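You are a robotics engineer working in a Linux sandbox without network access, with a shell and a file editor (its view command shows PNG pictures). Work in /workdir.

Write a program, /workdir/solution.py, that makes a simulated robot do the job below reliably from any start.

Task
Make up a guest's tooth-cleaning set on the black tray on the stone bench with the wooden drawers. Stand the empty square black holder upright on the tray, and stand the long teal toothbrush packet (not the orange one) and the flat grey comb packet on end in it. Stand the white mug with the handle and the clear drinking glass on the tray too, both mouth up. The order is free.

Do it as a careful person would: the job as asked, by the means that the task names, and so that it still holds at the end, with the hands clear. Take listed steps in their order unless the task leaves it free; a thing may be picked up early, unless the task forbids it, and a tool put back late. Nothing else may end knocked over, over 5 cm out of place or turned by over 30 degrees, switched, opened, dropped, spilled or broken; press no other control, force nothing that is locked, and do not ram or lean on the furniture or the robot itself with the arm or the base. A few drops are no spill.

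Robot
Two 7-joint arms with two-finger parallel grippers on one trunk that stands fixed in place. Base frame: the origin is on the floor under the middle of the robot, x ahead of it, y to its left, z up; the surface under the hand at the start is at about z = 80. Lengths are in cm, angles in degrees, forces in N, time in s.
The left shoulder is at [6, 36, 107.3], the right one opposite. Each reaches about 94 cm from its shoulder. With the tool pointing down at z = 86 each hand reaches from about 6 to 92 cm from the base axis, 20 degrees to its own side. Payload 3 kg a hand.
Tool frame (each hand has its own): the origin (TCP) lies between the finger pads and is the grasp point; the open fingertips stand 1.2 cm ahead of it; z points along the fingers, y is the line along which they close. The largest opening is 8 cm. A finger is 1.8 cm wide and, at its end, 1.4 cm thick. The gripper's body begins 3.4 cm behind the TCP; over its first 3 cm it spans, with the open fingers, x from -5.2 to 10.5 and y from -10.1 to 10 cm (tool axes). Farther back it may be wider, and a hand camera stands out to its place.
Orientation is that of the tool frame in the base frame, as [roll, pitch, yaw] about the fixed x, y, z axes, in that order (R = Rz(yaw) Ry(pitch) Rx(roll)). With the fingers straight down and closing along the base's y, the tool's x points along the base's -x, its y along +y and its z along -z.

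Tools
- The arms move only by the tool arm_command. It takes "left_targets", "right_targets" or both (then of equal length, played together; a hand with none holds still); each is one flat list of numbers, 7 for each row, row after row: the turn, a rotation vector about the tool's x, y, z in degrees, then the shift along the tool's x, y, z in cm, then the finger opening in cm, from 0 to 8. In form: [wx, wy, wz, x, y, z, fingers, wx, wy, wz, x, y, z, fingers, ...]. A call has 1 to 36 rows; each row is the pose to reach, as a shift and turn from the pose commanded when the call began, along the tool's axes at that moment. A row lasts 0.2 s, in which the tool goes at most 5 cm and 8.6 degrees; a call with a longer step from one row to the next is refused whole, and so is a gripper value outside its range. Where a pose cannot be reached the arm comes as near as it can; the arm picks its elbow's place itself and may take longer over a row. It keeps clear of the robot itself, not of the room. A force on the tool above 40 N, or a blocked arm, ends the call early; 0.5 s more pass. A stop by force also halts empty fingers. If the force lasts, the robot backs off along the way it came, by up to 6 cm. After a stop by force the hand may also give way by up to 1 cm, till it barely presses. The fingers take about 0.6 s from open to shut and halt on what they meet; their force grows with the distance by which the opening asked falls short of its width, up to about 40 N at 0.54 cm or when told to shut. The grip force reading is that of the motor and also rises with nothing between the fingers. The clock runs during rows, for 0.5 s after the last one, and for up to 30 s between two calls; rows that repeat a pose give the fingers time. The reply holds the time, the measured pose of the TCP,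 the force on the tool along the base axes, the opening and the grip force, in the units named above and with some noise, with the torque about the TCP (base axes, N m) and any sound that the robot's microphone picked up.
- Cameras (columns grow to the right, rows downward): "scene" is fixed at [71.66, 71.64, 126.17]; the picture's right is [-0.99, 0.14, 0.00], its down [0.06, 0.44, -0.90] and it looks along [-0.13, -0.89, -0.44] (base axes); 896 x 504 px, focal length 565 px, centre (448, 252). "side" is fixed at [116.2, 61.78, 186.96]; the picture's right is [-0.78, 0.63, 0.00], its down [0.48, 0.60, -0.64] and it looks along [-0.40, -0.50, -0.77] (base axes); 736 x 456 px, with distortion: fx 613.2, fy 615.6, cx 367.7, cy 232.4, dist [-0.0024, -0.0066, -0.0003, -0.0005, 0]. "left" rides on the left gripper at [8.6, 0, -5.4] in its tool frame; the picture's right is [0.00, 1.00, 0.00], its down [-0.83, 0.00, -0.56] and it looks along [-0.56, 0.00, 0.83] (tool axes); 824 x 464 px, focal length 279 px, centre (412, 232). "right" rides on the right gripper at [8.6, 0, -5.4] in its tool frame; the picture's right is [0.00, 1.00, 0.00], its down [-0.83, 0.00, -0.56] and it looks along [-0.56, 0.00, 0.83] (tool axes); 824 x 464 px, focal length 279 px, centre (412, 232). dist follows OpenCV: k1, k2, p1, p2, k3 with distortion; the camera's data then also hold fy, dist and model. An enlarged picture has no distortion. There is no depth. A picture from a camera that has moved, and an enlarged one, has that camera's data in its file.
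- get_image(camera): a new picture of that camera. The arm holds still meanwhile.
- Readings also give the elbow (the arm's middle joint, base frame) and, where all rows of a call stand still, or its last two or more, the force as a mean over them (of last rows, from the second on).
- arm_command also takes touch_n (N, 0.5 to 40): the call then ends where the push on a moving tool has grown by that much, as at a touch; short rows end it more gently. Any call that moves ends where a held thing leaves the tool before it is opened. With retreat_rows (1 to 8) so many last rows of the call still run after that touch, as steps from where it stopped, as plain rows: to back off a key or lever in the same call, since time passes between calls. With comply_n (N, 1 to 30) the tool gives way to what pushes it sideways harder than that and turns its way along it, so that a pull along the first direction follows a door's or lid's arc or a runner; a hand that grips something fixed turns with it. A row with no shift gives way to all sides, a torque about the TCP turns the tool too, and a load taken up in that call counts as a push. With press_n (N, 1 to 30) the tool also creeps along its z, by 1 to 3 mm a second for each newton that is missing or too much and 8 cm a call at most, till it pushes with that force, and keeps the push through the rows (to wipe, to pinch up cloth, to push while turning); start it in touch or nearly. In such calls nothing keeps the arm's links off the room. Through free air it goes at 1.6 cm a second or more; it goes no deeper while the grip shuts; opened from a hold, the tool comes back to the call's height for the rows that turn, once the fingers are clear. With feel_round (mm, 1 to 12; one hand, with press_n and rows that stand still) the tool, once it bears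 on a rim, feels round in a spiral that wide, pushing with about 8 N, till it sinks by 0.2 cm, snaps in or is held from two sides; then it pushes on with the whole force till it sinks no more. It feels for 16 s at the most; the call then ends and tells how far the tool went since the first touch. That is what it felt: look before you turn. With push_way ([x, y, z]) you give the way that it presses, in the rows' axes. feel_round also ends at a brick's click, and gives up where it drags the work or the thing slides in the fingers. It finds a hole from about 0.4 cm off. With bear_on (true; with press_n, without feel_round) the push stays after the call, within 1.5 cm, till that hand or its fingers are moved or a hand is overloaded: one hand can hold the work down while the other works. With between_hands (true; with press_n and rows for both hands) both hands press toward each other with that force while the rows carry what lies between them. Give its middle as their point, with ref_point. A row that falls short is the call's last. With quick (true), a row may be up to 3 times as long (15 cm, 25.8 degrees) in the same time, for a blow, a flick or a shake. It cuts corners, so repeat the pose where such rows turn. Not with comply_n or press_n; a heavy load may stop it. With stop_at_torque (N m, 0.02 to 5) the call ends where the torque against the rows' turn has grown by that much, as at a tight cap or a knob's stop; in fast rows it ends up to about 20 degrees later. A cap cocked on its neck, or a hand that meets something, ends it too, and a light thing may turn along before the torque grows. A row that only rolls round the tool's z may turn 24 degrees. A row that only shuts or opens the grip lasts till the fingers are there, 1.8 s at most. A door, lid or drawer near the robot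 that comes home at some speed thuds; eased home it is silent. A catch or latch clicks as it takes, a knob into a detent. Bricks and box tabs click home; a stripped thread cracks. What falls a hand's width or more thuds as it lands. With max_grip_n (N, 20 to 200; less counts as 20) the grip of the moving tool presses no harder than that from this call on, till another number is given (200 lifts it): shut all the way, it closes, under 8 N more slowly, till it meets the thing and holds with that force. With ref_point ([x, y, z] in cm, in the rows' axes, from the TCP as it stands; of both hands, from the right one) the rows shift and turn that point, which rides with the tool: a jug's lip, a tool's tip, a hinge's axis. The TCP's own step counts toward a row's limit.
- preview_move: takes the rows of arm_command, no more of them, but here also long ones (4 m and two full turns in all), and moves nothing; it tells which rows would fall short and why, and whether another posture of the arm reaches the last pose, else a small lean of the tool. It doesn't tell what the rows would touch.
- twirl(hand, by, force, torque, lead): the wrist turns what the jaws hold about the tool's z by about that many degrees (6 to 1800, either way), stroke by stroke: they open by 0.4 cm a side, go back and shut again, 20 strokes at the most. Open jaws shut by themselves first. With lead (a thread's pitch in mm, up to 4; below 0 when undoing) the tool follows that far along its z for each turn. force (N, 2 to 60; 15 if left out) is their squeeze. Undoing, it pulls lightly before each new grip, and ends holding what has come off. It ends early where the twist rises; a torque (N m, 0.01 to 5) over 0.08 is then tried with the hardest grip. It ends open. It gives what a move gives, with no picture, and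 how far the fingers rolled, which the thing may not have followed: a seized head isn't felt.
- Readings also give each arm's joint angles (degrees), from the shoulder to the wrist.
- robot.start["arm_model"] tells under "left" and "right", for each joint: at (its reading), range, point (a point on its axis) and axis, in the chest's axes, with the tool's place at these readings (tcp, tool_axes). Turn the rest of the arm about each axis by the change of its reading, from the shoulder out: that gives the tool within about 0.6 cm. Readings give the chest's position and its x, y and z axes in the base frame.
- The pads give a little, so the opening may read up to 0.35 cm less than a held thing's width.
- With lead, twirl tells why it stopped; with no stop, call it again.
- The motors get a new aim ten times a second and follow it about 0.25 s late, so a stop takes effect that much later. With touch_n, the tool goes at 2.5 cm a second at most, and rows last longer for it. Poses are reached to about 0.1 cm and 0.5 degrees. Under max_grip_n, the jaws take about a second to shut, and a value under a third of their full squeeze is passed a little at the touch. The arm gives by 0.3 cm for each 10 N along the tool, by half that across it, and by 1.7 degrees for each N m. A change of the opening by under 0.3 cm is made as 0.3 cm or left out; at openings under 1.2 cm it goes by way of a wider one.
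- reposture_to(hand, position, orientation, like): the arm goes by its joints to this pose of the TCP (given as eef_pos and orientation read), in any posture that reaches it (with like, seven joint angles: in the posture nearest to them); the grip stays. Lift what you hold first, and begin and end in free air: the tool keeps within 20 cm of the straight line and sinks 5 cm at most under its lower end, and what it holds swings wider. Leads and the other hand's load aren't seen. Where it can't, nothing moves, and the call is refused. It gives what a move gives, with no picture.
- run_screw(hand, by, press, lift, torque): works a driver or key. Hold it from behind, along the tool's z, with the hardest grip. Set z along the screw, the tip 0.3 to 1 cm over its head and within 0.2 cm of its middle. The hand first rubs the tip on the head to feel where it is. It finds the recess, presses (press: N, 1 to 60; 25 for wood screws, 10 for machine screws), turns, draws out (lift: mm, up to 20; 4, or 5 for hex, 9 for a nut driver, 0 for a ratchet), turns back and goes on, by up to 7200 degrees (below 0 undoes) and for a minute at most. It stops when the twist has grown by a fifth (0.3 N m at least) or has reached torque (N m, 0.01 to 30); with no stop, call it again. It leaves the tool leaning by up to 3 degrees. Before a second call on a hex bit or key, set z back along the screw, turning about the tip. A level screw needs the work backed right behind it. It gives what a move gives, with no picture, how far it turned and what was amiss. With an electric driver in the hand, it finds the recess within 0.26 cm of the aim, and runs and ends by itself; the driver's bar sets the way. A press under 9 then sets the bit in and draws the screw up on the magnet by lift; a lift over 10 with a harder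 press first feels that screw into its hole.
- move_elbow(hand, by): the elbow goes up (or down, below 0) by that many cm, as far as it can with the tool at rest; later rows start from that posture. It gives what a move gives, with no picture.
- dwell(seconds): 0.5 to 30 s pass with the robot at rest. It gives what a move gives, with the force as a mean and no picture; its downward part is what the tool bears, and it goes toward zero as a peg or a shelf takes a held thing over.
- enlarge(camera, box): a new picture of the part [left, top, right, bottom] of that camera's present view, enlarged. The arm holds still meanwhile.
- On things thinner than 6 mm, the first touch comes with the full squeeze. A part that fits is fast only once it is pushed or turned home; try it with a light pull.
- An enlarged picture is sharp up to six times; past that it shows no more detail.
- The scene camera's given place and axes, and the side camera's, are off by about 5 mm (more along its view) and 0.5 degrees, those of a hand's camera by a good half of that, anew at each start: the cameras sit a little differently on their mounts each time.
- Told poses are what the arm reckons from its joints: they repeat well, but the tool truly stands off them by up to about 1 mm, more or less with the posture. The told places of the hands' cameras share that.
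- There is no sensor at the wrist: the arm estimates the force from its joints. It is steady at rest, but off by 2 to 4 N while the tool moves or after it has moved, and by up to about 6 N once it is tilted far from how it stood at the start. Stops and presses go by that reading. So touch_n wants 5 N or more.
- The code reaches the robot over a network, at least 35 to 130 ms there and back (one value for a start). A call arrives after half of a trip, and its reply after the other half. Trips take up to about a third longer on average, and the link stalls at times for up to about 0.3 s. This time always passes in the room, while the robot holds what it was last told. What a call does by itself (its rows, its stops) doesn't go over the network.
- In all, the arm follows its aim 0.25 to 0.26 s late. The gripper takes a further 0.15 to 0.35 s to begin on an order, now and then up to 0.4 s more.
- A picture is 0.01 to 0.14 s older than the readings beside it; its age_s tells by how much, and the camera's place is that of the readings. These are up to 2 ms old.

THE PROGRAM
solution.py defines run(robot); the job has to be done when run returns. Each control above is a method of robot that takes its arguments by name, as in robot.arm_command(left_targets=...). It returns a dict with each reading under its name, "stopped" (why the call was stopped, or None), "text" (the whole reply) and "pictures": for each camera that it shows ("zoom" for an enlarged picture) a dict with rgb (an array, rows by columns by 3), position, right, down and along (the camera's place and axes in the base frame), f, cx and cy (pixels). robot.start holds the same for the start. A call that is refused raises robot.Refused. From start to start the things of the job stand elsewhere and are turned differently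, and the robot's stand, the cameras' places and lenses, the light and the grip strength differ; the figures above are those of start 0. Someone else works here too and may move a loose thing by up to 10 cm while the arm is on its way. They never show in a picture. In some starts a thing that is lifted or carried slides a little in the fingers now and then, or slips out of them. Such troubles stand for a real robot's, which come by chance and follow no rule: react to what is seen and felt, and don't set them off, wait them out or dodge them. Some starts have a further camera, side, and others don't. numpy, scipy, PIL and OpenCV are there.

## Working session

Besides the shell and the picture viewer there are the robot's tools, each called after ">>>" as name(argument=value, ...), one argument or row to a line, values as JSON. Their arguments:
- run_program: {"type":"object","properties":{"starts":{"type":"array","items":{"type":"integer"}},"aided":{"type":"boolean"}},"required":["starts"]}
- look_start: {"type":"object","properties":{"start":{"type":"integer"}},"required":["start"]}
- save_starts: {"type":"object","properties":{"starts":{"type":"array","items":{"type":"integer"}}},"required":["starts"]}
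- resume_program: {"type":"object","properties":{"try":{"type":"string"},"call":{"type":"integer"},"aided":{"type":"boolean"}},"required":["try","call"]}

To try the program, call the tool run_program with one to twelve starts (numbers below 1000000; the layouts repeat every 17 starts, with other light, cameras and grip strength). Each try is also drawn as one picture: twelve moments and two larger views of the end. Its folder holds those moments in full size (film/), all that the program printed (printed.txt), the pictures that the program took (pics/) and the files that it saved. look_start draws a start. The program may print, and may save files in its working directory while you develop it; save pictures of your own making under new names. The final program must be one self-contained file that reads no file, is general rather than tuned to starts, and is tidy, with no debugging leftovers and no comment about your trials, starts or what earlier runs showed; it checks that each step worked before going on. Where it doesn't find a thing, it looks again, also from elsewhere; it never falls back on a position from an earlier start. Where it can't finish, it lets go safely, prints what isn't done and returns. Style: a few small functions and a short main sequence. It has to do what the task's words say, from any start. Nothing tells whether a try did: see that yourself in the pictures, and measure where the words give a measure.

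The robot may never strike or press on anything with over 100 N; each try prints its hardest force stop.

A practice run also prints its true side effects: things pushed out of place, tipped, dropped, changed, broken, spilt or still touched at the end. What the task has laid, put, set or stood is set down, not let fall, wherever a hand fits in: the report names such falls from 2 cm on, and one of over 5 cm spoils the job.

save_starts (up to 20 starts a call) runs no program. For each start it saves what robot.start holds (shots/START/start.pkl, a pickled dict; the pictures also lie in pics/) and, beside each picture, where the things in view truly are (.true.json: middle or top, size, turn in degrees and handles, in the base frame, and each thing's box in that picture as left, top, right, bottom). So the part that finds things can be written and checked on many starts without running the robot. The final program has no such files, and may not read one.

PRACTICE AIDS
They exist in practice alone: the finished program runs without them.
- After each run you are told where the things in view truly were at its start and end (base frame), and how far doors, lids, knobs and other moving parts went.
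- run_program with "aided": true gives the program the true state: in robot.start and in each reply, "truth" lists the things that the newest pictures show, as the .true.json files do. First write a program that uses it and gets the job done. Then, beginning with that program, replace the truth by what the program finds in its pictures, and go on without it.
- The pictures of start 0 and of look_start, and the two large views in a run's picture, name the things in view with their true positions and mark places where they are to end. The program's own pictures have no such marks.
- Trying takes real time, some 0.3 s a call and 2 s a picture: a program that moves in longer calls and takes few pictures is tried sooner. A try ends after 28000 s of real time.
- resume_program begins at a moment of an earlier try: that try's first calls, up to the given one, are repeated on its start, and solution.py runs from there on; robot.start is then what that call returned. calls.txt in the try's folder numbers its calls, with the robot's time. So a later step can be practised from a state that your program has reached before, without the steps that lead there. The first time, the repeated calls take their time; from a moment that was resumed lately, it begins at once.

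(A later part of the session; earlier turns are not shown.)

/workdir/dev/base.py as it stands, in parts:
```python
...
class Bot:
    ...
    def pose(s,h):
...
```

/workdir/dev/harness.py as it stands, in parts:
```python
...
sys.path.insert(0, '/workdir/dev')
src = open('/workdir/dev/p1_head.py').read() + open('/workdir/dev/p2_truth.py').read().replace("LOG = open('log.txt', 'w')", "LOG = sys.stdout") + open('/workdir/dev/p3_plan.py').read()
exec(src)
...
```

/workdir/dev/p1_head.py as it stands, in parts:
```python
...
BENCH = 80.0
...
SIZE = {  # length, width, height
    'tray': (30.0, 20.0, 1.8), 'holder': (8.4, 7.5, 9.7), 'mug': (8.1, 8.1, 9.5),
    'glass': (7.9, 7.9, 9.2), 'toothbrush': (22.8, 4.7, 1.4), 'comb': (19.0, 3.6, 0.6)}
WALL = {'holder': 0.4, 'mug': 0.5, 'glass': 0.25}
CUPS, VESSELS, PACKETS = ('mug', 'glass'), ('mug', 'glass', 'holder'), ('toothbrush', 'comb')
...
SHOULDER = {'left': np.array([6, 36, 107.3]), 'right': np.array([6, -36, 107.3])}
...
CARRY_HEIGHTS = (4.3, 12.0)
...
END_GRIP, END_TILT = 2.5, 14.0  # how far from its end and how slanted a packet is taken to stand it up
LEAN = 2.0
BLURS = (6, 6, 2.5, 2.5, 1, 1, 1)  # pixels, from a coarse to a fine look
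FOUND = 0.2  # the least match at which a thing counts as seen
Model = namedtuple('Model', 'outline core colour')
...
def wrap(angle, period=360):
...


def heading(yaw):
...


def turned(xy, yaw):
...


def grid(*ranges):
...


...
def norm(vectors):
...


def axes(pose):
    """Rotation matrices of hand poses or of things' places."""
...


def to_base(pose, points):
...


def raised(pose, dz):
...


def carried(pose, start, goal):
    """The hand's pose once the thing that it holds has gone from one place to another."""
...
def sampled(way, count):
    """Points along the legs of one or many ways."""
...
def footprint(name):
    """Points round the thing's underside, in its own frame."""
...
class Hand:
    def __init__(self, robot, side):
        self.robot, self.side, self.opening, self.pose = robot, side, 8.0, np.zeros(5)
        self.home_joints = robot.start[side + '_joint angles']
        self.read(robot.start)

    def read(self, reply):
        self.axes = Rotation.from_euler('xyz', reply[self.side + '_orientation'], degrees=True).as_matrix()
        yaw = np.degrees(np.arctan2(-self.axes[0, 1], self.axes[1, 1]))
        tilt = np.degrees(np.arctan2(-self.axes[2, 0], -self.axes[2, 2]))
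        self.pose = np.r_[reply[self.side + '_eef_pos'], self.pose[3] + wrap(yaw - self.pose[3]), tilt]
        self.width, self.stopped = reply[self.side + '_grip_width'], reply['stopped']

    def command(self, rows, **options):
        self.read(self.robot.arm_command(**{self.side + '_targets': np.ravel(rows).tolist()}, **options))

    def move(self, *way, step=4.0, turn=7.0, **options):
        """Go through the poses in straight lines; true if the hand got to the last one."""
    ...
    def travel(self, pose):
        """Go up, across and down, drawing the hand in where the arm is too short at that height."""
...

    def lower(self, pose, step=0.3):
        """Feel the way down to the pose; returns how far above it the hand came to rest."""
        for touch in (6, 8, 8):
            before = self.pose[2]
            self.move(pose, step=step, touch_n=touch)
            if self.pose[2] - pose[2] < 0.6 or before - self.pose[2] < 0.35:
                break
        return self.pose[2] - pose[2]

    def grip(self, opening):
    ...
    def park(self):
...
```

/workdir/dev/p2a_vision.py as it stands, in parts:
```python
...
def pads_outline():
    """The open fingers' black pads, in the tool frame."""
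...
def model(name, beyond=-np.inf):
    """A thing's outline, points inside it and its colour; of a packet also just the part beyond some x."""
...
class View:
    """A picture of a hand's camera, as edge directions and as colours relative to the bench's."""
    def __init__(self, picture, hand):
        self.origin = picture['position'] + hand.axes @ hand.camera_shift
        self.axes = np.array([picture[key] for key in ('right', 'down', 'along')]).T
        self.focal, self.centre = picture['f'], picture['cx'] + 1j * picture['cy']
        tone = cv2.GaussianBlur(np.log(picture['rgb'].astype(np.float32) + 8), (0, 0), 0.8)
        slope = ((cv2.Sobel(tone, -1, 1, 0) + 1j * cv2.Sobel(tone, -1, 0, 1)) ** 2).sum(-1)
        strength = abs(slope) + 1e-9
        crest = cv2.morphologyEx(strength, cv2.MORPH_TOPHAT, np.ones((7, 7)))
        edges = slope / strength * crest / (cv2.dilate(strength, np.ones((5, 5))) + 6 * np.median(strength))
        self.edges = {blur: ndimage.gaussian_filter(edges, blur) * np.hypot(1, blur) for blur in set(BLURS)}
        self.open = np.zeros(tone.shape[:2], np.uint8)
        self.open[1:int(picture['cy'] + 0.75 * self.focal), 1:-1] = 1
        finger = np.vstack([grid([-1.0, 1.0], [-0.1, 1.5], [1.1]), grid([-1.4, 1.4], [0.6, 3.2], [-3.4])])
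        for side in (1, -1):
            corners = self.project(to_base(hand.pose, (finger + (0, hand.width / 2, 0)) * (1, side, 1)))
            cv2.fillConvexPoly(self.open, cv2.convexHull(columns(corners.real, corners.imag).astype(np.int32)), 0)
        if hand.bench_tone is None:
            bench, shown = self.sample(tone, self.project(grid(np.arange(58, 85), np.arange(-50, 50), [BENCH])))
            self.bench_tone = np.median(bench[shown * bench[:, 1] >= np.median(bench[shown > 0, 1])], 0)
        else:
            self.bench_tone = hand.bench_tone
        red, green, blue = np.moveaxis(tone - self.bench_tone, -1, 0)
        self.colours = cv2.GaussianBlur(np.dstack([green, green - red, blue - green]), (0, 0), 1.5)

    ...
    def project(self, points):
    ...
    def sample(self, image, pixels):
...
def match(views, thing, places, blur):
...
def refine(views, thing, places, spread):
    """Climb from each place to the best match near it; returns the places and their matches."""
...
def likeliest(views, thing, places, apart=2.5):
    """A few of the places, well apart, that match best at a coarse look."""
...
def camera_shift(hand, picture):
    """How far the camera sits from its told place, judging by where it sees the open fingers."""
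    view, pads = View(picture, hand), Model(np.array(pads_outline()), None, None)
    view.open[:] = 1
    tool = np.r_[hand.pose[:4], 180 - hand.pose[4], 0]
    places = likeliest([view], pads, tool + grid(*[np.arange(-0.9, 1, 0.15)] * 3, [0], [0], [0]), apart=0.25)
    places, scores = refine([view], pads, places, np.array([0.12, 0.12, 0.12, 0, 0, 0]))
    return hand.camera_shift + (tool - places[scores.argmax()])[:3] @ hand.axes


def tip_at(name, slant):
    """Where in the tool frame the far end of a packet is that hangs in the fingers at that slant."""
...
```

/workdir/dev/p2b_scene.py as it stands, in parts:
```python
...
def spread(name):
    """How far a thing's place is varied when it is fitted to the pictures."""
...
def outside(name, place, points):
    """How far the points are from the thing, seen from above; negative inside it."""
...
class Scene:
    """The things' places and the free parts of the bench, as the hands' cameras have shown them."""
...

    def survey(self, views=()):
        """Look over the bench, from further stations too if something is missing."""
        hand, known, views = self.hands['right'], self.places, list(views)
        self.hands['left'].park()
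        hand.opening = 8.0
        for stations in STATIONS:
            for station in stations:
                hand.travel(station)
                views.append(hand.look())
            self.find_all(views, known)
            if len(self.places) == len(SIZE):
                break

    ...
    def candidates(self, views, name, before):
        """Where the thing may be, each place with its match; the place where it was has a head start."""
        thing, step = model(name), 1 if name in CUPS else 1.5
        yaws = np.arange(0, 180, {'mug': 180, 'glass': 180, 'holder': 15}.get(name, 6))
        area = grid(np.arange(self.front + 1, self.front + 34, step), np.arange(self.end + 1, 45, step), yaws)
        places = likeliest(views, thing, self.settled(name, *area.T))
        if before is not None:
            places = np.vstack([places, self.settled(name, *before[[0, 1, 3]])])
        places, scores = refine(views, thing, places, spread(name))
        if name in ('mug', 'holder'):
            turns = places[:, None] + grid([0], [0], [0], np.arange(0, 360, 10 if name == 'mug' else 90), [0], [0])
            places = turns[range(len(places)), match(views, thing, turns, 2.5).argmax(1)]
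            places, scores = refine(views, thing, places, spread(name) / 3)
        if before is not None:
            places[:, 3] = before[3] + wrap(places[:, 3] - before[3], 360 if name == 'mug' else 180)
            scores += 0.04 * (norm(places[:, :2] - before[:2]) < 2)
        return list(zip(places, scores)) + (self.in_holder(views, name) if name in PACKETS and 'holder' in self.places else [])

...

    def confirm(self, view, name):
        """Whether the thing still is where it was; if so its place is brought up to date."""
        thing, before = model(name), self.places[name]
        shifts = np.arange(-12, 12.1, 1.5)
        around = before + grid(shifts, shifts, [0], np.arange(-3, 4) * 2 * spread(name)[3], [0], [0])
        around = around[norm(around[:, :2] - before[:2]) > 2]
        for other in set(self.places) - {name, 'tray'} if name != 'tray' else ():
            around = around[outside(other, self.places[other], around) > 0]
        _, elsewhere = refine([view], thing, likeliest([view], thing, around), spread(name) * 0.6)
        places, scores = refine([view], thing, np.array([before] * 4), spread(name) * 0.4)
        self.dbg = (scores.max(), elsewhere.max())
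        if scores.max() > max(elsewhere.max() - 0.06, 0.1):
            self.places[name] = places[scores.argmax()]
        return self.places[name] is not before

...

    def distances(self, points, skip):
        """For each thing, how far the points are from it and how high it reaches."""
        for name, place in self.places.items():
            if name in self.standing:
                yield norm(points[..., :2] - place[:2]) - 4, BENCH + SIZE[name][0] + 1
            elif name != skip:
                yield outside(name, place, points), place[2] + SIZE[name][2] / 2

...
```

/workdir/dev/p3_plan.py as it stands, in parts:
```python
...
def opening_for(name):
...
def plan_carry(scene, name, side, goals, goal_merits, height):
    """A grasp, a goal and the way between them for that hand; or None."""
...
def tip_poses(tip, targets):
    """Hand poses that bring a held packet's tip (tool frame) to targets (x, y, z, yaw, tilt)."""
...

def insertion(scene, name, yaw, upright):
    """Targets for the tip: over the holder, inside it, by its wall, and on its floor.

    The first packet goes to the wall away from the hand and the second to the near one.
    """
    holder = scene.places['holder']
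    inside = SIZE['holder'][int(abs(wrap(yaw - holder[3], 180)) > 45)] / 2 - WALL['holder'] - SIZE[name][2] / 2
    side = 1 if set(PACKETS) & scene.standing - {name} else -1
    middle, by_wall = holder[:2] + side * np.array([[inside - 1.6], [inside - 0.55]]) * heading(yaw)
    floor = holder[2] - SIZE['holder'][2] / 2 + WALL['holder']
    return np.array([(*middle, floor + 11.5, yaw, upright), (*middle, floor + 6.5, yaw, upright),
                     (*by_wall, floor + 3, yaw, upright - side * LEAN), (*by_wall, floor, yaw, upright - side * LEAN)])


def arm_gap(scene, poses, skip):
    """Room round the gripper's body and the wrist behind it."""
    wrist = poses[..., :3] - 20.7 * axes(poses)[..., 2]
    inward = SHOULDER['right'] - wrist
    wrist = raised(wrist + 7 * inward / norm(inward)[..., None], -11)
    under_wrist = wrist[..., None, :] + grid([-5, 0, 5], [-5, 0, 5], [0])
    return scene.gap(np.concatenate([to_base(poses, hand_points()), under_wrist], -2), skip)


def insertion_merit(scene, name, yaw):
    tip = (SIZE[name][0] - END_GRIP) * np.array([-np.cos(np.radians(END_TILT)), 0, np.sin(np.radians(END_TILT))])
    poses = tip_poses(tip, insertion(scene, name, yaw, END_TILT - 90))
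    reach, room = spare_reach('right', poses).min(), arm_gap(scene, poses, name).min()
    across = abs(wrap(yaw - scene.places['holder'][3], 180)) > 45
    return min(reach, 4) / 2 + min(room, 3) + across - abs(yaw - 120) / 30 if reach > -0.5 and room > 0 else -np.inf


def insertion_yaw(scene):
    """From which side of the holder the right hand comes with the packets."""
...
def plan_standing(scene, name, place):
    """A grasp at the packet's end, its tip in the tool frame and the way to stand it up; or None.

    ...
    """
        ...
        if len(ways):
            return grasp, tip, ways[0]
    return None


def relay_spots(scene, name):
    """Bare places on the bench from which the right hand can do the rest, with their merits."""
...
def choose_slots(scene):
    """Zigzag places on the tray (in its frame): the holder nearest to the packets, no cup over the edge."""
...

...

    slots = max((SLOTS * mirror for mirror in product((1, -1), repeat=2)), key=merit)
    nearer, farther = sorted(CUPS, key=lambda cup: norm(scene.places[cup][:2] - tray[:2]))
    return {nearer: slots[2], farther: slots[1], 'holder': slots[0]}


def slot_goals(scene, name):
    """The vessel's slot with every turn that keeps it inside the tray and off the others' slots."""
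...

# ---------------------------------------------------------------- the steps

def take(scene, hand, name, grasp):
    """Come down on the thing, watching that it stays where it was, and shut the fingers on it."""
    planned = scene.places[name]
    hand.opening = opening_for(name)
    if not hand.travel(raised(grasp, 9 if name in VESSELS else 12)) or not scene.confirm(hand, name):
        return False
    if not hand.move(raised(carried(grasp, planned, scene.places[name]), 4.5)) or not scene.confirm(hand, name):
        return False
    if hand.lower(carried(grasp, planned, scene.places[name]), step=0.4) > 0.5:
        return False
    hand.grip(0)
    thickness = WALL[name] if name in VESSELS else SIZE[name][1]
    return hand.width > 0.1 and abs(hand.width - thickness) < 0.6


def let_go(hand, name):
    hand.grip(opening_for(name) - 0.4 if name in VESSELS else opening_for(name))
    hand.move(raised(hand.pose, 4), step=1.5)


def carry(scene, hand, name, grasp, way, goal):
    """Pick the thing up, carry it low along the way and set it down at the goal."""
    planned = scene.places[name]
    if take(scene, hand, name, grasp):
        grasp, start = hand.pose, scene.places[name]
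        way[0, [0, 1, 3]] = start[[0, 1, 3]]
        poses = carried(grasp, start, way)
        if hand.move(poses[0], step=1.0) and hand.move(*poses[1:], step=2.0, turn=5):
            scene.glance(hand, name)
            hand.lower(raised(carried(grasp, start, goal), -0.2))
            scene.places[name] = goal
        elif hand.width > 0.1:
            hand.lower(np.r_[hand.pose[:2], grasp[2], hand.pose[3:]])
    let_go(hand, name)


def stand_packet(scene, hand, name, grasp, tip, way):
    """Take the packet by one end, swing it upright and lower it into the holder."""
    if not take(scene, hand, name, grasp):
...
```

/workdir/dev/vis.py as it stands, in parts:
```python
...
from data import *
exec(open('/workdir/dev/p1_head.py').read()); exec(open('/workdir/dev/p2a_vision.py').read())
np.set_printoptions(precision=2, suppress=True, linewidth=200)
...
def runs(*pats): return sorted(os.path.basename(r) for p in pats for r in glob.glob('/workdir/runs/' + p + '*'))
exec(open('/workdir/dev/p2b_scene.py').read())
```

```bash
cd /workdir/dev
python3 - <<'E'
s=open('/workdir/dev/p2a_vision.py').read()
a=s.index("        if hand.bench_tone is None:"); b=s.index("        self.colours =")
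s=s[:a]+"""        bench, shown = self.sample(tone, self.project(grid(np.arange(58, 85), np.arange(-50, 50), [BENCH])))
        bench = bench[shown * bench[:, 1] >= np.median(bench[shown > 0, 1])] if shown.any() else tone[0]
        red, green, blue = np.moveaxis(tone - np.median(bench, 0), -1, 0)
"""+s[b:]
s=s.replace("    view, pads = View(picture, hand), Model(np.array(pads_outline()), None, None)\n","    view, pads = View(picture, hand), Model(np.array(pads_outline()), None, None)\n")
s=s.replace("    return hand.camera_shift + (tool - places","    return (tool - places")
open('/workdir/dev/p2a_vision.py','w').write(s)

s=open('/workdir/dev/p2b_scene.py').read()
a=s.index("    def confirm("); b=s.index("    def distances(")
s=s[:a]+'''    def seen_again(self, view, name, doubt=0.04):
        """The thing's place in this view, or None if it matches better elsewhere by more than the doubt."""
        thing, before = model(name), self.places[name]
        shifts = np.arange(-12, 12.1, 1.5)
        around = before + grid(shifts, shifts, [0], np.arange(-3, 4) * 2 * spread(name)[3], [0], [0])
        free = norm(around[:, :2] - before[:2]) > 2
        for other in set(self.places) - {name, 'tray'} if name != 'tray' else ():
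            free &= outside(other, self.places[other], around) > 0
        _, elsewhere = refine([view], thing, likeliest([view], thing, around[free]), spread(name) * 0.6)
        places, scores = refine([view], thing, np.array([before] * 4), spread(name) * 0.4)
        self.dbg = (scores.max(), elsewhere.max())
        return places[scores.argmax()] if scores.max() > elsewhere.max() - doubt else None

    def on_tray(self, name):
        if name not in self.places or 'tray' not in self.places:
            return False
        base = to_base(self.places[name], footprint(name))
        return outside('tray', self.places['tray'], base[norm(base[:, :2] - self.places[name][:2]) < 6]).max() < -0.4

    def left_to_do(self):
        return [name for name in VESSELS if not self.on_tray(name)] + [name for name in PACKETS if name not in self.standing]

    def off_slot(self, name):
        tray = self.places['tray']
        return norm(tray[:2] + turned(self.slots[name], tray[3]) - self.places[name][:2]) > 1.5

'''+s[b:]
s=s.replace("scores += 0.04 * (norm","scores += 0.05 * (norm")
open('/workdir/dev/p2b_scene.py','w').write(s)

s=open('/workdir/dev/p1_head.py').read()
s=s.replace("FOUND = 0.2 ","FOUND = 0.18 ")
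s=s.replace("""        self.read(robot.start)

""","""        self.read(robot.start)
        self.camera_shift = np.zeros(3)
        self.camera_shift = camera_shift(self, robot.start['pictures'][side])

    def look(self):
        return View(self.robot.get_image(camera=self.side)['pictures'][self.side], self)

    def holding(self):
        return self.opening == 0 and self.width > 0.1

""")
s=s.replace("def lower(self, pose, step=0.3):","def lower(self, pose, step=0.25):")
open('/workdir/dev/p1_head.py','w').write(s)

s=open('/workdir/dev/p3_plan.py').read()
s=s.replace("""    tip = (SIZE[name][0] - END_GRIP) * np.array([-np.cos(np.radians(END_TILT)), 0, np.sin(np.radians(END_TILT))])
    poses = tip_poses(tip, insertion(scene, name, yaw, END_TILT - 90))
""","""    poses = insertion(scene, name, yaw, END_TILT)
""")
a=s.index("def insertion(scene"); b=s.index("def arm_gap(")
s=s[:a]+'''def insertion(scene, name, yaw, slant):
    """Hand poses that hold a packet upright: over the holder, inside it, by its wall, and on its floor.

    The first packet goes to the wall away from the hand and the second to the near one.
    """
    holder, upright = scene.places['holder'], slant - 90
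    inside = SIZE['holder'][int(abs(wrap(yaw - holder[3], 180)) > 45)] / 2 - WALL['holder'] - SIZE[name][2] / 2
    side = 1 if scene.standing else -1
    middle, by_wall = holder[:2] + side * np.array([[inside - 1.6], [inside - 0.55]]) * heading(yaw)
    floor = holder[2] - SIZE['holder'][2] / 2 + WALL['holder']
    return tip_poses(tip_at(name, slant), [
        (*middle, floor + 11.5, yaw, upright), (*middle, floor + 6.5, yaw, upright),
        (*by_wall, floor + 3, yaw, upright - side * LEAN), (*by_wall, floor, yaw, upright - side * LEAN)])


'''+s[b:]
s=s.replace('"""A grasp at the packet\'s end, its tip in the tool frame and the way to stand it up; or None.','"""A grasp at the packet\'s end and the way to stand it up; or None.')
s=s.replace("return grasp, tip, ways[0]","return grasp, ways[0]")
s=s.replace("""    nearer, farther = sorted(CUPS, key=lambda cup: norm(scene.places[cup][:2] - tray[:2]))""","""    nearer, farther = sorted(CUPS, key=lambda cup: norm(scene.places.get(cup, tray)[:2] - tray[:2]))""")
a=s.index("# ---------------------------------------------------------------- the steps")
s=s[:a]+'''# ---------------------------------------------------------------- the steps

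def take(scene, hand, name, grasp):
    """Come down on the thing, watching that it stays where it was, and shut the fingers on it."""
    hand.opening = opening_for(name)
    place = scene.seen_again(hand.look(), name) if hand.travel(raised(grasp, 9 if name in VESSELS else 12)) else None
    if place is None:
        return False
    grasp, scene.places[name] = carried(grasp, scene.places[name], place), place
    if not hand.move(raised(grasp, 4.5)) or scene.seen_again(hand.look(), name) is None or hand.lower(grasp) > 0.5:
        return False
    hand.grip(0)
    return hand.holding() and abs(hand.width - (WALL[name] if name in VESSELS else SIZE[name][1])) < 0.6


def put_back(hand, poses):
    """Take what the hand still holds back along the poses and set it down at the first."""
    if hand.holding():
        hand.move(*poses[max(1, norm(poses - hand.pose).argmin()):0:-1], step=2.0, turn=5)
    if hand.holding():
        hand.lower(poses[0])


def let_go(hand, name):
    hand.grip(opening_for(name) - 0.4 if name in VESSELS else opening_for(name))
    hand.move(raised(hand.pose, 4), step=1.5)


def carry(scene, hand, name, grasp, way, goal):
    """Pick the thing up, carry it low along the way and set it down at the goal."""
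    if take(scene, hand, name, grasp):
        grasp, start = hand.pose, scene.places[name]
        way[0, [0, 1, 3]] = start[[0, 1, 3]]
        poses = carried(grasp, start, way)
        arrived = hand.move(poses[0], step=1.0) and hand.move(*poses[1:], step=2.0, turn=5)
        if arrived and outside('tray', scene.places['tray'], goal) < 0:
            arrived = scene.seen_again(hand.look(), 'tray', doubt=0.1) is not None
        if arrived and hand.lower(raised(carried(grasp, start, goal), -0.2)) < 1.2:
            scene.places[name] = goal
        else:
            put_back(hand, np.vstack([grasp, sampled(poses, 4)]))
    let_go(hand, name)


def insert(scene, hand, name):
    """Lower the hanging packet into the holder, allowing for how it has turned in the fingers."""
    yaw, slant = insertion_yaw(scene), END_TILT
    for _ in range(4):
        over = insertion(scene, name, yaw, slant)[0]
        if not hand.move(np.r_[hand.pose[:2], over[2:]], over, step=3.0):
            return False
        seen = hanging_slant(hand.look(), hand, name)
        if seen is not None and abs(seen - slant) < 2:
            over, inside, leaning, down = insertion(scene, name, yaw, seen)
            if hand.move(over) and hand.lower(inside, step=0.5) < 0.6:
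                hand.move(leaning, step=0.3, turn=1.5, touch_n=8)
                return hand.lower(raised(down, -0.3)) < 3
            hand.move(over)
        slant = END_TILT if seen is None else seen
    return False


def stand_packet(scene, hand, name, grasp, way):
    """Take the packet by one end, swing it upright and stand it in the holder; gives a view of it there."""
    if take(scene, hand, name, grasp):
        poses = np.vstack([hand.pose, raised(hand.pose, 3), way[1:]])
        hanging = hand.move(poses[1], step=1.0) and hand.move(*poses[2:], step=3.0)
        if hanging and scene.seen_again(hand.look(), 'holder') is not None:
            if insert(scene, hand, name):
                hand.grip(opening_for(name))
                hand.move(hand.pose - np.r_[6 * hand.axes[:, 2], 0, 0], step=1.5)
                return hand.look()
            over = insertion(scene, name, insertion_yaw(scene), END_TILT)[0]
            hand.move(np.r_[hand.pose[:2], over[2], hand.pose[3:]], np.r_[poses[-1, :2], over[2], poses[-1, 3:]], step=2.0)
        put_back(hand, poses)
    let_go(hand, name)
    return None


def plan_step(scene, hands, names):
    """A step that finishes one of these things or brings it nearer, as a function and its arguments."""
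    for height, name in product(CARRY_HEIGHTS, [name for name in names if name in scene.places]):
        if name in PACKETS:
            plan = plan_standing(scene, name, scene.places[name])
        else:
            plan = plan_carry(scene, name, 'right', *slot_goals(scene, name), height)
        if plan:
            return stand_packet if name in PACKETS else carry, hands['right'], name, plan
        spots = relay_spots(scene, name)
        for side in ('left', 'right'):
            plan = plan_carry(scene, name, side, *spots, height)
            if plan:
                return carry, hands[side], name, plan
    return None


def next_step(scene, hands):
    """The vessels come first, each to its slot so that there is room for all; then the packets."""
    left, step = scene.left_to_do(), None
    if 'tray' in scene.places and set(left) & set(VESSELS):
        scene.slots = scene.slots or choose_slots(scene)
        step = plan_step(scene, hands, [name for name in scene.slots if name in left or scene.off_slot(name)])
    if not step and 'holder' not in left:
        step = plan_step(scene, hands, [name for name in left if name in PACKETS])
    return step


def make_up_set(scene, hands):
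    scene.survey()
    for _ in range(MOST_STEPS):
        step = next_step(scene, hands)
        if not step:
            break
        action, hand, name, plan = step
        hands['left' if hand.side == 'right' else 'right'].park()
        scene.survey(action(scene, hand, name, *plan))


def run(robot):
    hands = {side: Hand(robot, side) for side in SHOULDER}
    scene = Scene(hands)
    try:
        make_up_set(scene, hands)
        for hand in hands.values():
            hand.park()
    except robot.Refused as reason:
        print('A move was refused:', reason)
        for hand in hands.values():
            if hand.holding():
                hand.lower(np.r_[hand.pose[:2], BENCH, hand.pose[3:]])
                let_go(hand, 'comb')
    print('Not done: ' + ', '.join(scene.left_to_do()) if scene.left_to_do() else 'The set is made up.')
'''
open('/workdir/dev/p3_plan.py','w').write(s)
s=open('/workdir/dev/p2b_scene.py').read()
s=s.replace("def survey(self, views=()):","def survey(self, view=None):").replace("self.places, list(views)","self.places, [view] if view else []")
open('/workdir/dev/p2b_scene.py','w').write(s)
s=open('/workdir/dev/p1_head.py').read()
s=s.replace("LEAN = 2.0\n","LEAN = 2.0\nMOST_STEPS = 20\n")
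open('/workdir/dev/p1_head.py','w').write(s)
E
cat > p9_debug.py <<'E'

import pickle, time
NAMES = {'amenity holder': 'holder', 'amenity tray': 'tray', 'toothbrush packet': 'toothbrush', 'comb packet': 'comb', 'tooth mug': 'mug', 'tumbler': 'glass'}
LOG = open('log.txt', 'w'); SHOTS = []; TRUE = {}; RAW = {}; TAG = ['']; FRESH = set()
np.set_printoptions(precision=2, suppress=True, linewidth=200)
def log(*a): print(*a, file=LOG, flush=True)
def note(reply):
    seen = set()
    for t in reply.get('truth', []):
        n = NAMES.get(t['name'])
        if n and 'centre' in t:
            if n == 'toothbrush' and t['centre'][0] > 92: continue
            c, yaw = np.array(t['centre']), t['yaw']
            if n == 'mug': c[:2] -= 1.9 * heading(yaw)
            if n in ('tray', 'toothbrush', 'comb'): yaw += 90
            TRUE[n] = np.r_[c, yaw, 0, 0]; RAW[n] = t; seen.add(n)
    return seen
_move, _next, _take, _find, _again, _slant, _lower, _survey, _run, _cs = Hand.move, next_step, take, Scene.find_all, Scene.seen_again, hanging_slant, Hand.lower, Scene.survey, run, camera_shift
def _look(self):
    import sys
    r = self.robot.get_image(camera=self.side); seen = note(r); FRESH.update(seen)
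    pic = dict(r['pictures'][self.side]); pic['rgb'] = cv2.imencode('.png', pic['rgb'])[1]
    f = sys._getframe(1)
    SHOTS.append(dict(pic=pic, tag=f.f_code.co_name + ' ' + str(f.f_locals.get('name', '')), side=self.side, pose=self.pose, width=self.width, seen=seen, places=dict(TRUE), raw=dict(RAW), shift=self.camera_shift))
    return View(r['pictures'][self.side], self)
def _m(self, *way, **k):
    ok = _move(self, *way, **k)
    if not ok: log('   move failed', self.side, self.pose.round(2), np.array(way[-1]).round(1), str(self.stopped)[:90], self.info)
    return ok
def _c(self, rows, **k):
    r = self.robot.arm_command(**{self.side + '_targets': np.ravel(rows).tolist()}, **k)
    self.time = r['time_s']
    self.info = [l[:150] for l in r['text'].split('\n') if not l.startswith(('left_', 'right_', 'chest', 'time')) and 'joints allow' not in l and 'stopped in' not in l]
    self.read(r)
def next_step(scene, hands):
    t = time.time(); m = _next(scene, hands)
    if m: log('STEP', m[0].__name__, m[1].side, m[2], 'grasp', m[3][0].round(1), 'goal', m[3][-1].round(1).reshape(-1, m[3][-1].shape[-1])[-1][:5], 'z', m[3][1].ravel()[2].round(1), f'{time.time()-t:.1f}s')
    else: log('NO PLAN' if scene.left_to_do() else 'DONE', scene.left_to_do())
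    return m
def take(scene, hand, name, grasp):
    ok = _take(scene, hand, name, grasp)
    log('   take', ok, hand.width, hand.time)
    return ok
def _f(self, views, known):
    t = time.time(); _find(self, views, known); o = []
    for n in SIZE:
        if n not in self.places: o.append(n[:2] + ' MISSING'); continue
        p = self.places[n]; th = model(n, SIZE['holder'][2] - SIZE[n][0] / 2) if n in self.standing else model(n)
        s = f"{n[:2]}{'*' * (n in self.standing)} {match(views, th, p[None], 1)[0]:.2f}"
        if n in TRUE:
            d = norm(p[:2] - TRUE[n][:2]); e = abs(wrap(p[3] - TRUE[n][3], 360 if n == 'mug' else 180)) * (n != 'glass' and n not in self.standing)
            s += f" {d:.1f}/{e:.0f}" + (' BAD' if d > (2 if n in self.standing else 1) or e > 20 else '') + (f" tilt {RAW[n]['tilt']}" if RAW[n]['tilt'] > 2 else '')
        else: s += f" {p[[0, 1, 3]].round(1)}"
        o.append(s)
    log('survey', len(SHOTS), self.front, self.end, ' | '.join(o), f'{time.time()-t:.1f}s')
def _a(self, view, name, **k):
    p = _again(self, view, name, **k)
    log('   again', len(SHOTS) - 1, name, np.array(self.dbg), 'MOVED' if p is None else (p - TRUE[name])[:2] if name in TRUE else '')
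    return p
def hanging_slant(view, hand, name):
    s = _slant(view, hand, name); log('   slant', len(SHOTS) - 1, s, RAW.get(name, {}).get('tilt'), hand.pose[4].round(1)); return s
def _l(self, pose, **k):
    r = _lower(self, pose, **k); log('   lower', round(r, 2)); return r
def camera_shift(hand, picture):
    s = _cs(hand, picture); log('shift', hand.side, s); return s
def run(robot):
    try: _run(robot)
    finally: pickle.dump(SHOTS, open('shots.pkl', 'wb'))
Hand.move, Hand.command, Hand.look, Hand.lower, Scene.find_all, Scene.seen_again = _m, _c, _look, _l, _f, _a
E
cat > mk.sh <<'E'
cd /workdir/dev; cat p1_head.py > ../solution.py; printf '\n\n' >> ../solution.py; cat p2a_vision.py >> ../solution.py; printf '\n' >> ../solution.py; cat p2b_scene.py >> ../solution.py; printf '\n' >> ../solution.py; cat p3_plan.py >> ../solution.py
[ "$1" = clean ] || cat p9_debug.py >> ../solution.py
E
sh mk.sh; cd /tmp; python3 -c "
import sys; sys.path.insert(0,'/workdir'); import solution"; cat /workdir/dev/brief.sh
```

```text
#!/bin/sh
# brief.sh run-prefix : notable lines of each log
for d in /workdir/runs/$1*; do echo "== $(basename $d)"; grep -E 'take False|NO PLAN|left the tool|reach|held|hardest|short' $d/log.txt | grep -v 'slant 1[345]\.' | cut -c1-${2:-170}; done
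```

>>> run_program(
  starts=[41,42,29],
  aided=true,
)

```text
start 41: the program ran to its end; ended at 343 s after 175 calls; force stops 0; side effects: none; picture: runs/013_start41/film.png
truly, at the start (base frame, cm): amenity holder middle [76.0, 13.0, 84.8], turned 180.0 degrees; amenity tray top [65.2, -23.1, 80.3], turned 158.0 degrees; toothbrush packet middle [68.0, 29.0, 80.7], turned -90.0 degrees; spare amenity holder top [76.0, 13.0, 80.4], turned 180.0 degrees; comb packet middle [65.0, 21.0, 80.3], turned -90.0 degrees; tooth mug middle [74.2, 1.0, 84.7], turned 180.0 degrees; tumbler middle [58.2, 5.2, 84.6], turned 73.0 degrees; amenity tray middle [65.2, -23.1, 80.9], turned 158.0 degrees; shower cap packet middle [88.0, 35.5, 80.5]
truly, at the end (base frame, cm): amenity holder middle [65.1, -14.5, 85.2], turned -120.0 degrees; amenity tray top [65.2, -23.1, 80.3], turned 158.0 degrees; toothbrush packet middle [67.6, -15.8, 92.2], turned 61.0 degrees; spare amenity holder top [65.1, -14.5, 80.8], turned -120.0 degrees; comb packet middle [62.4, -12.9, 90.3], turned 60.0 degrees; tooth mug middle [58.2, -27.7, 85.1], turned 100.0 degrees; tumbler middle [68.4, -24.1, 85.0], turned 76.0 degrees; amenity tray middle [65.2, -23.1, 80.9], turned 158.0 degrees
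truly, parts that move: comb drawer slides from 0 (shut) to 380 (open) mm: 0 at the start, 0 to 0 on the way, 0 at the end; cup drawer slides from 0 (shut) to 380 (open) mm: 0 at the start, 0 to 0 on the way, 0 at the end; spare soap pump slides from 0 (shut) to 13 (open) mm: -0 at the start, -0 to -0 on the way, -0 at the end; dental kit drawer slides from 0 (shut) to 380 (open) mm: 0 at the start, 0 to 0 on the way, 0 at the end; tissue drawer slides from 0 (shut) to 380 (open) mm: 0 at the start, 0 to 0 on the way, 0 at the end
The set is made up.

start 42: the program ran to its end; ended at 1026 s after 493 calls; force stops 0; side effects: none; picture: runs/013_start42/film.png
truly, at the start (base frame, cm): amenity holder middle [76.0, 8.0, 84.8], turned -180.0 degrees; amenity tray top [65.2, -30.9, 80.3], turned -21.0 degrees; toothbrush packet middle [68.0, 24.0, 80.7], turned -90.0 degrees; spare amenity holder top [76.0, 8.0, 80.4], turned -180.0 degrees; comb packet middle [65.0, 16.0, 80.3], turned -90.0 degrees; tooth mug middle [74.2, -4.0, 84.7], turned 180.0 degrees; tumbler middle [62.2, 3.7, 84.6], turned 13.0 degrees; amenity tray middle [65.2, -30.9, 80.9], turned -21.0 degrees; blue-banded cup's bag middle [89.0, -18.0, 84.8]; blue-banded cup middle [89.0, -18.0, 84.2], turned 30.0 degrees
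truly, at the end (base frame, cm): amenity holder middle [64.8, -22.2, 85.2], turned 171.0 degrees; amenity tray top [65.2, -30.9, 80.3], turned -21.0 degrees; toothbrush packet middle [64.2, -25.0, 92.2], turned -9.0 degrees; spare amenity holder top [64.8, -22.2, 80.8], turned 171.0 degrees; comb packet middle [65.5, -19.1, 90.3], turned -9.0 degrees; tooth mug middle [58.1, -35.8, 85.1], turned 100.0 degrees; tumbler middle [68.5, -32.6, 85.0], turned 16.0 degrees; amenity tray middle [65.2, -30.9, 80.9], turned -21.0 degrees
truly, parts that move: comb drawer slides from 0 (shut) to 380 (open) mm: 0 at the start, 0 to 0 on the way, 0 at the end; cup drawer slides from 0 (shut) to 380 (open) mm: 0 at the start, 0 to 0 on the way, 0 at the end; spare soap pump slides from 0 (shut) to 13 (open) mm: -0 at the start, -0 to -0 on the way, -0 at the end; dental kit drawer slides from 0 (shut) to 380 (open) mm: 0 at the start, 0 to 0 on the way, 0 at the end; tissue drawer slides from 0 (shut) to 380 (open) mm: 0 at the start, 0 to 0 on the way, 0 at the end
The set is made up.

start 29: the program ran to its end; ended at 272 s after 136 calls; force stops 0; side effects: none; picture: runs/013_start29/film.png
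truly, at the start (base frame, cm): amenity holder middle [76.0, 13.0, 84.8], turned 180.0 degrees; amenity tray top [66.3, -33.4, 80.3], turned -103.0 degrees; toothbrush packet middle [64.5, 26.7, 80.7], turned -91.0 degrees; spare amenity holder top [76.0, 13.0, 80.4], turned 180.0 degrees; comb packet middle [65.0, 21.0, 80.3], turned -90.0 degrees; tooth mug middle [74.2, 1.0, 84.7], turned 180.0 degrees; tumbler middle [70.9, -11.8, 84.6], turned -1.0 degrees; amenity tray middle [66.3, -33.4, 80.9], turned -103.0 degrees; shower cap packet middle [88.0, 35.5, 80.5]; blue-banded cup's bag middle [89.0, -13.1, 84.8]; spare soap pump middle [103.5, 14.1, 98.4], slid to -0.0 (shut 0.0, open 1.3); toothbrush packet middle [94.0, 22.0, 80.7], turned -88.0 degrees; blue-banded cup middle [89.0, -13.0, 84.2], turned 30.0 degrees; green-banded cup's bag middle [90.0, -1.0, 84.8]; green-banded cup middle [90.0, -1.0, 84.2], turned 100.0 degrees; pump collar middle [104.0, 14.0, 88.5], turned -85.0 degrees
truly, at the end (base frame, cm): amenity holder middle [58.9, -28.8, 85.2], turned 180.0 degrees; amenity tray top [66.3, -33.4, 80.3], turned -103.0 degrees; toothbrush packet middle [58.7, -31.6, 92.2], turned 0.0 degrees; spare amenity holder top [58.9, -28.8, 80.8], turned 180.0 degrees; comb packet middle [58.6, -25.6, 90.3], turned 0.0 degrees; tooth mug middle [63.1, -37.3, 85.1], turned -176.0 degrees; tumbler middle [75.2, -32.5, 85.0], turned -3.0 degrees; amenity tray middle [66.3, -33.4, 80.9], turned -103.0 degrees
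truly, parts that move: spare soap pump slides from 0 (shut) to 13 (open) mm: -0 at the start, -0 to -0 on the way, -0 at the end; comb drawer slides from 0 (shut) to 380 (open) mm: 0 at the start, 0 to 0 on the way, 0 at the end; cup drawer slides from 0 (shut) to 380 (open) mm: 0 at the start, 0 to 0 on the way, 0 at the end; dental kit drawer slides from 0 (shut) to 380 (open) mm: 0 at the start, 0 to 0 on the way, 0 at the end; tissue drawer slides from 0 (shut) to 380 (open) mm: 0 at the start, 0 to 0 on the way, 0 at the end
The set is made up.
```

```bash
cd /workdir/runs; cut -c1-230 013_start41/log.txt; echo; grep -v -E 'lower|again' 013_start42/log.txt | cut -c1-230 | head -40
```

```text
shift left [-0.14  0.2   0.48]
shift right [-0.28 -0.26  0.24]
survey 5 53.0 -56.0 tr 0.57 0.2/0 | ho 0.27 0.2/0 | mu 0.31 0.3/1 | gl 0.44 0.2/0 | to 0.37 0.3/1 | co 0.36 0.2/0 5.4s
STEP carry right mug grasp [ 73.1  -1.4  88.1 133.7   0. ] goal [ 58.6 -29.5  85.2 100.    0. ] z 89.0 0.6s
   again 5 mug [0.21 0.11] [-0.12  0.01]
   again 6 mug [0.2  0.11] [-0.19  0.14]
   lower 0.1
   take True 0.54 33.1
   again 7 tray [0.2  0.12] [0.1  0.28]
   move failed right [ 55.64 -27.4   88.69  54.7    0.4 ] [ 55.5 -27.4  88.4  55.   -0. ] stopped in row 16 (right hand): the force on the tool changed by as much as was asked; the []
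   lower 0.24
survey 13 53.0 -56.0 tr 0.50 0.2/0 | ho 0.29 0.2/1 | mu 0.32 0.2/0 | gl 0.42 0.2/0 | to 0.34 0.4/1 | co 0.36 0.3/0 5.7s
STEP carry right glass grasp [58.1  9.1 87.8  0.   0. ] goal [ 68.4 -24.3  85.    0.    0. ] z 88.9 0.7s
   again 13 glass [0.33 0.21] [0.16 0.04]
   again 14 glass [0.31 0.19] [-0.08 -0.05]
   lower 0.0
   take True 0.37 76.2
   again 15 tray [0.38 0.15] [0.06 0.05]
   move failed right [ 68.47 -20.6   88.52   0.2    0.4 ] [ 68.5 -20.6  88.    0.1   0.1] stopped in row 17 (right hand): the force on the tool changed by as much as was asked; the []
   lower 0.47
survey 21 53.0 -56.0 tr 0.45 0.1/0 | ho 0.29 0.2/1 | mu 0.33 0.2/0 | gl 0.37 0.1/0 | to 0.37 0.3/1 | co 0.36 0.3/0 4.6s
STEP carry right holder grasp [75.8  9.6 88.3 -0.7 24. ] goal [ 65.1 -14.3  85.2 340.    0. ] z 89.1 0.3s
   again 21 holder [0.19 0.29] MOVED
   take False 2.96 111.9
survey 27 53.0 -56.0 tr 0.44 0.1/0 | ho 0.31 0.3/2 | mu 0.33 0.2/0 | gl 0.38 0.1/0 | to 0.35 0.3/1 | co 0.20 0.3/0 4.3s
STEP carry right holder grasp [66.6 10.3 88.3 -0.6  0. ] goal [ 65.1 -14.3  85.2 420.    0. ] z 89.1 0.3s
   again 27 holder [0.3  0.18] [0.09 0.05]
   again 28 holder [0.29 0.19] [ 0.13 -0.01]
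   lower -0.12
   take True 0.31 142.8
   again 29 tray [0.1  0.11] [-0.09 -0.1 ]
   lower 0.17
survey 35 53.0 -56.0 tr 0.41 0.1/0 | ho 0.31 0.1/1 | mu 0.33 0.2/0 | gl 0.34 0.1/0 | to 0.37 0.3/0 | co 0.52 0.2/0 4.6s
STEP carry left toothbrush grasp [68.  29.2 81.4  0.4  0. ] goal [69.   6.  80.7  0.   0. ] z 85.0 0.6s
   again 35 toothbrush [0.48 0.26] [ 0.7  -0.21]
   again 36 toothbrush [0.36 0.22] [ 1.17 -0.16]
   lower -0.09
   take True 4.62 186.1
   lower 0.19
survey 42 53.0 -56.0 tr 0.40 0.1/0 | ho 0.31 0.1/1 | mu 0.33 0.2/0 | gl 0.33 0.1/0 | to 0.43 0.2/1 | co 0.52 0.2/0 5.5s
STEP stand_packet right toothbrush grasp [59.3  6.1 81.5  0.7 14. ] goal [ 57.9   4.  103.3 140.  -76. ] z 84.5 0.0s
   again 42 toothbrush [0.28 0.28] [-0.01 -0.05]
   again 43 toothbrush [0.27 0.19] [ 0.11 -0.02]
   lower -0.04
   take True 4.62 234.2
   again 44 holder [0.21 0.2 ] [ 0.21 -0.12]
   slant 45 13.0 90 -76.3
   lower 0.05
   move failed right [ 67.04 -15.48 101.31 151.49 -74.9 ] [ 67.  -15.5 100.9 151.3 -75. ] stopped in row 14 (right hand): the force on the tool changed by as much as was asked; the []
   lower 0.37
survey 52 53.0 -56.0 tr 0.36 0.1/0 | ho 0.24 0.1/1 | mu 0.33 0.2/0 | gl 0.31 0.2/0 | to* 0.30 0.2/0 tilt 88 | co 0.52 0.3/0 5.7s
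STEP stand_packet right comb grasp [57.8 21.2 81.5  0.1 14. ] goal [ 55.9  -2.4  99.5 155.  -76. ] z 84.5 0.0s
   again 52 comb [0.32 0.22] [0.1  0.11]
   again 53 comb [0.21 0.15] [0.1  0.02]
   lower -0.01
   take True 3.5 293.6
   again 54 holder [0.16 0.11] [0.01 0.21]
   slant 55 14.5 90 -76.4
   lower 0.01
   lower 0.09
survey 62 53.0 -56.0 tr 0.34 0.1/0 | ho 0.21 0.1/1 | mu 0.35 0.2/0 | gl 0.28 0.2/0 | to* 0.34 0.5/0 tilt 88 | co* 0.33 0.3/0 tilt 94 6.1s
DONE []

shift left [ 0.09 -0.3  -0.11]
shift right [-0.07 -0.14 -0.31]
survey 5 53.0 -61.0 tr 0.47 0.2/0 | ho 0.27 0.3/0 | mu 0.38 0.3/0 | gl 0.44 0.2/0 | to 0.29 0.3/1 | co 0.38 0.3/0 6.6s
STEP carry right mug grasp [75.8 -7.9 88.1 -0.3  0. ] goal [ 58.6 -37.6  85.2 100.    0. ] z 89.0 0.4s
   take True 0.43 31.7
   move failed right [ 54.86 -38.29  88.7  -80.5   -0.1 ] [ 54.8 -38.3  88.4 -80.4   0.1] stopped in row 17 (right hand): the force on the tool changed by as much as was asked; the []
survey 13 53.0 -61.0 tr 0.41 0.2/0 | ho 0.29 0.3/0 | mu 0.31 0.1/0 | gl 0.43 0.2/0 | to 0.32 0.2/1 | co 0.36 0.3/0 5.2s
STEP carry right glass grasp [62.  -0.3 87.8  0.   0. ] goal [ 68.4 -32.3  85.    0.    0. ] z 88.9 0.5s
   take True 0.51 76.2
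   move failed right [ 68.47 -36.19  88.46   0.1   -0.  ] [ 68.4 -36.1  88.    0.   -0. ] stopped in row 17 (right hand): the force on the tool changed by as much as was asked; the []
survey 21 53.0 -61.0 tr 0.37 0.2/0 | ho 0.28 0.2/0 | mu 0.29 0.1/0 | gl 0.36 0.2/0 | to 0.31 0.2/1 | co 0.40 0.3/0 4.4s
STEP carry right holder grasp [75.8  4.3 88.3 -0.  12. ] goal [ 65.  -22.3  85.2 170.    0. ] z 89.1 0.3s
   take True 0.29 118.9
   move failed right [ 64.35 -25.81  88.74 -10.08  11.9 ] [ 64.3 -25.8  88.5 -10.   11.9] stopped in row 16 (right hand): the force on the tool changed by as much as was asked; the []
survey 29 53.0 -61.0 tr 0.35 0.2/0 | ho 0.30 0.2/1 | mu 0.29 0.1/0 | gl 0.32 0.1/0 | to 0.43 0.3/1 | co 0.53 0.3/1 4.4s
STEP stand_packet right toothbrush grasp [58.9 23.6 81.5  1.1 14. ] goal [ 57.9  -3.6 103.3 110.  -76. ] z 84.5 0.0s
   take True 4.63 162.7
   slant 32 14.25 90 -76.0
survey 39 53.0 -61.0 tr 0.29 0.1/0 | ho 0.22 0.2/1 | mu 0.24 0.1/0 | gl 0.26 0.1/0 | to* 0.39 0.1/0 tilt 87 | co 0.53 0.3/0 6.5s
STEP stand_packet right comb grasp [57.7 15.8 81.5  0.  14. ] goal [ 62.3  -2.5  99.5 125.  -76. ] z 84.5 0.0s
   take True 3.49 219.2
   move failed right [ 62.27  -2.5  107.39  90.02 -75.7 ] [ 65.  -20.  109.   82.2 -76. ] None ['right hand out of reach, approached as far as the arm can: row 6 (row 6: the arm is stretched; short by 0.3 cm and 2.0 degrees)']
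survey 47 53.0 -61.0 tr 0.33 0.1/1 | ho 0.21 0.2/0 | mu 0.30 0.1/1 | gl 0.25 0.2/0 | to* 0.29 0.2/0 tilt 87 | co 0.53 0.2/1 5.1s
STEP stand_packet right comb grasp [57.7 15.8 81.5  0.6 14. ] goal [ 62.4  -2.5  99.5 125.  -76. ] z 84.5 0.0s
   take True 3.49 275.6
   move failed right [ 62.26  -2.38 106.98  90.31 -76.2 ] [ 65.1 -20.  109.   81.  -76. ] None ['right hand out of reach, approached as far as the arm can: row 6 (row 6: the arm is stretched; short by 0.6 cm and 3.0 degrees)']
survey 55 53.0 -61.0 tr 0.33 0.2/1 | ho 0.22 0.2/1 | mu 0.31 0.1/0 | gl 0.25 0.1/0 | to* 0.39 0.3/0 tilt 87 | co 0.55 0.3/1 5.2s
STEP stand_packet right comb grasp [57.7 15.7 81.5  0.7 14. ] goal [ 62.4  -2.5  99.5 125.  -76. ] z 84.5 0.0s
   take True 3.49 332.4
   move failed right [ 62.27  -2.61 107.06  89.52 -75.9 ] [ 65.1 -20.  109.   80.4 -76. ] None ['right hand out of reach, approached as far as the arm can: row 6 (row 6: the arm is stretched; short by 0.6 cm and 3.0 degrees)']
survey 63 53.0 -61.0 tr 0.33 0.2/0 | ho 0.21 0.2/0 | mu 0.32 0.1/0 | gl 0.24 0.1/0 | to* 0.33 0.1/0 tilt 87 | co 0.54 0.3/1 5.2s
STEP stand_packet right comb grasp [57.7 15.8 81.5  0.7 14. ] goal [ 62.4  -2.5  99.5 125.  -76. ] z 84.5 0.0s
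   take True 3.49 389.0
   move failed right [ 62.31  -2.48 107.22  89.72 -75.9 ] [ 65.1 -20.  109.   81.3 -76. ] None ['right hand out of reach, approached as far as the arm can: row 6 (row 6: the arm is stretched; short by 0.5 cm and 2.0 degrees)']
survey 71 53.0 -62.0 tr 0.35 0.1/0 | ho 0.21 0.2/1 | mu 0.31 0.1/1 | gl 0.25 0.1/0 | to* 0.30 0.3/0 tilt 87 | co 0.53 0.2/0 5.3s
STEP stand_packet right comb grasp [57.7 15.9 81.5  0.2 14. ] goal [ 62.5  -2.4  99.5 125.  -76. ] z 84.5 0.0s
   take True 3.49 445.7
   move failed right [ 62.37  -2.46 107.09  89.48 -75.8 ] [ 65.3 -20.  109.   80.4 -76. ] None ['right hand out of reach, approached as far as the arm can: row 6 (row 6: the arm is stretched; short by 0.6 cm and 3.0 degrees)']
survey 79 53.0 -62.0 tr 0.37 0.0/1 | ho 0.19 0.2/0 | mu 0.32 0.2/0 | gl 0.25 0.1/0 | to* 0.37 0.1/0 tilt 87 | co 0.54 0.1/0 4.8s
STEP stand_packet right comb grasp [57.8 15.8 81.5  0.3 14. ] goal [ 62.5  -2.5  99.5 125.  -76. ] z 84.5 0.0s
```

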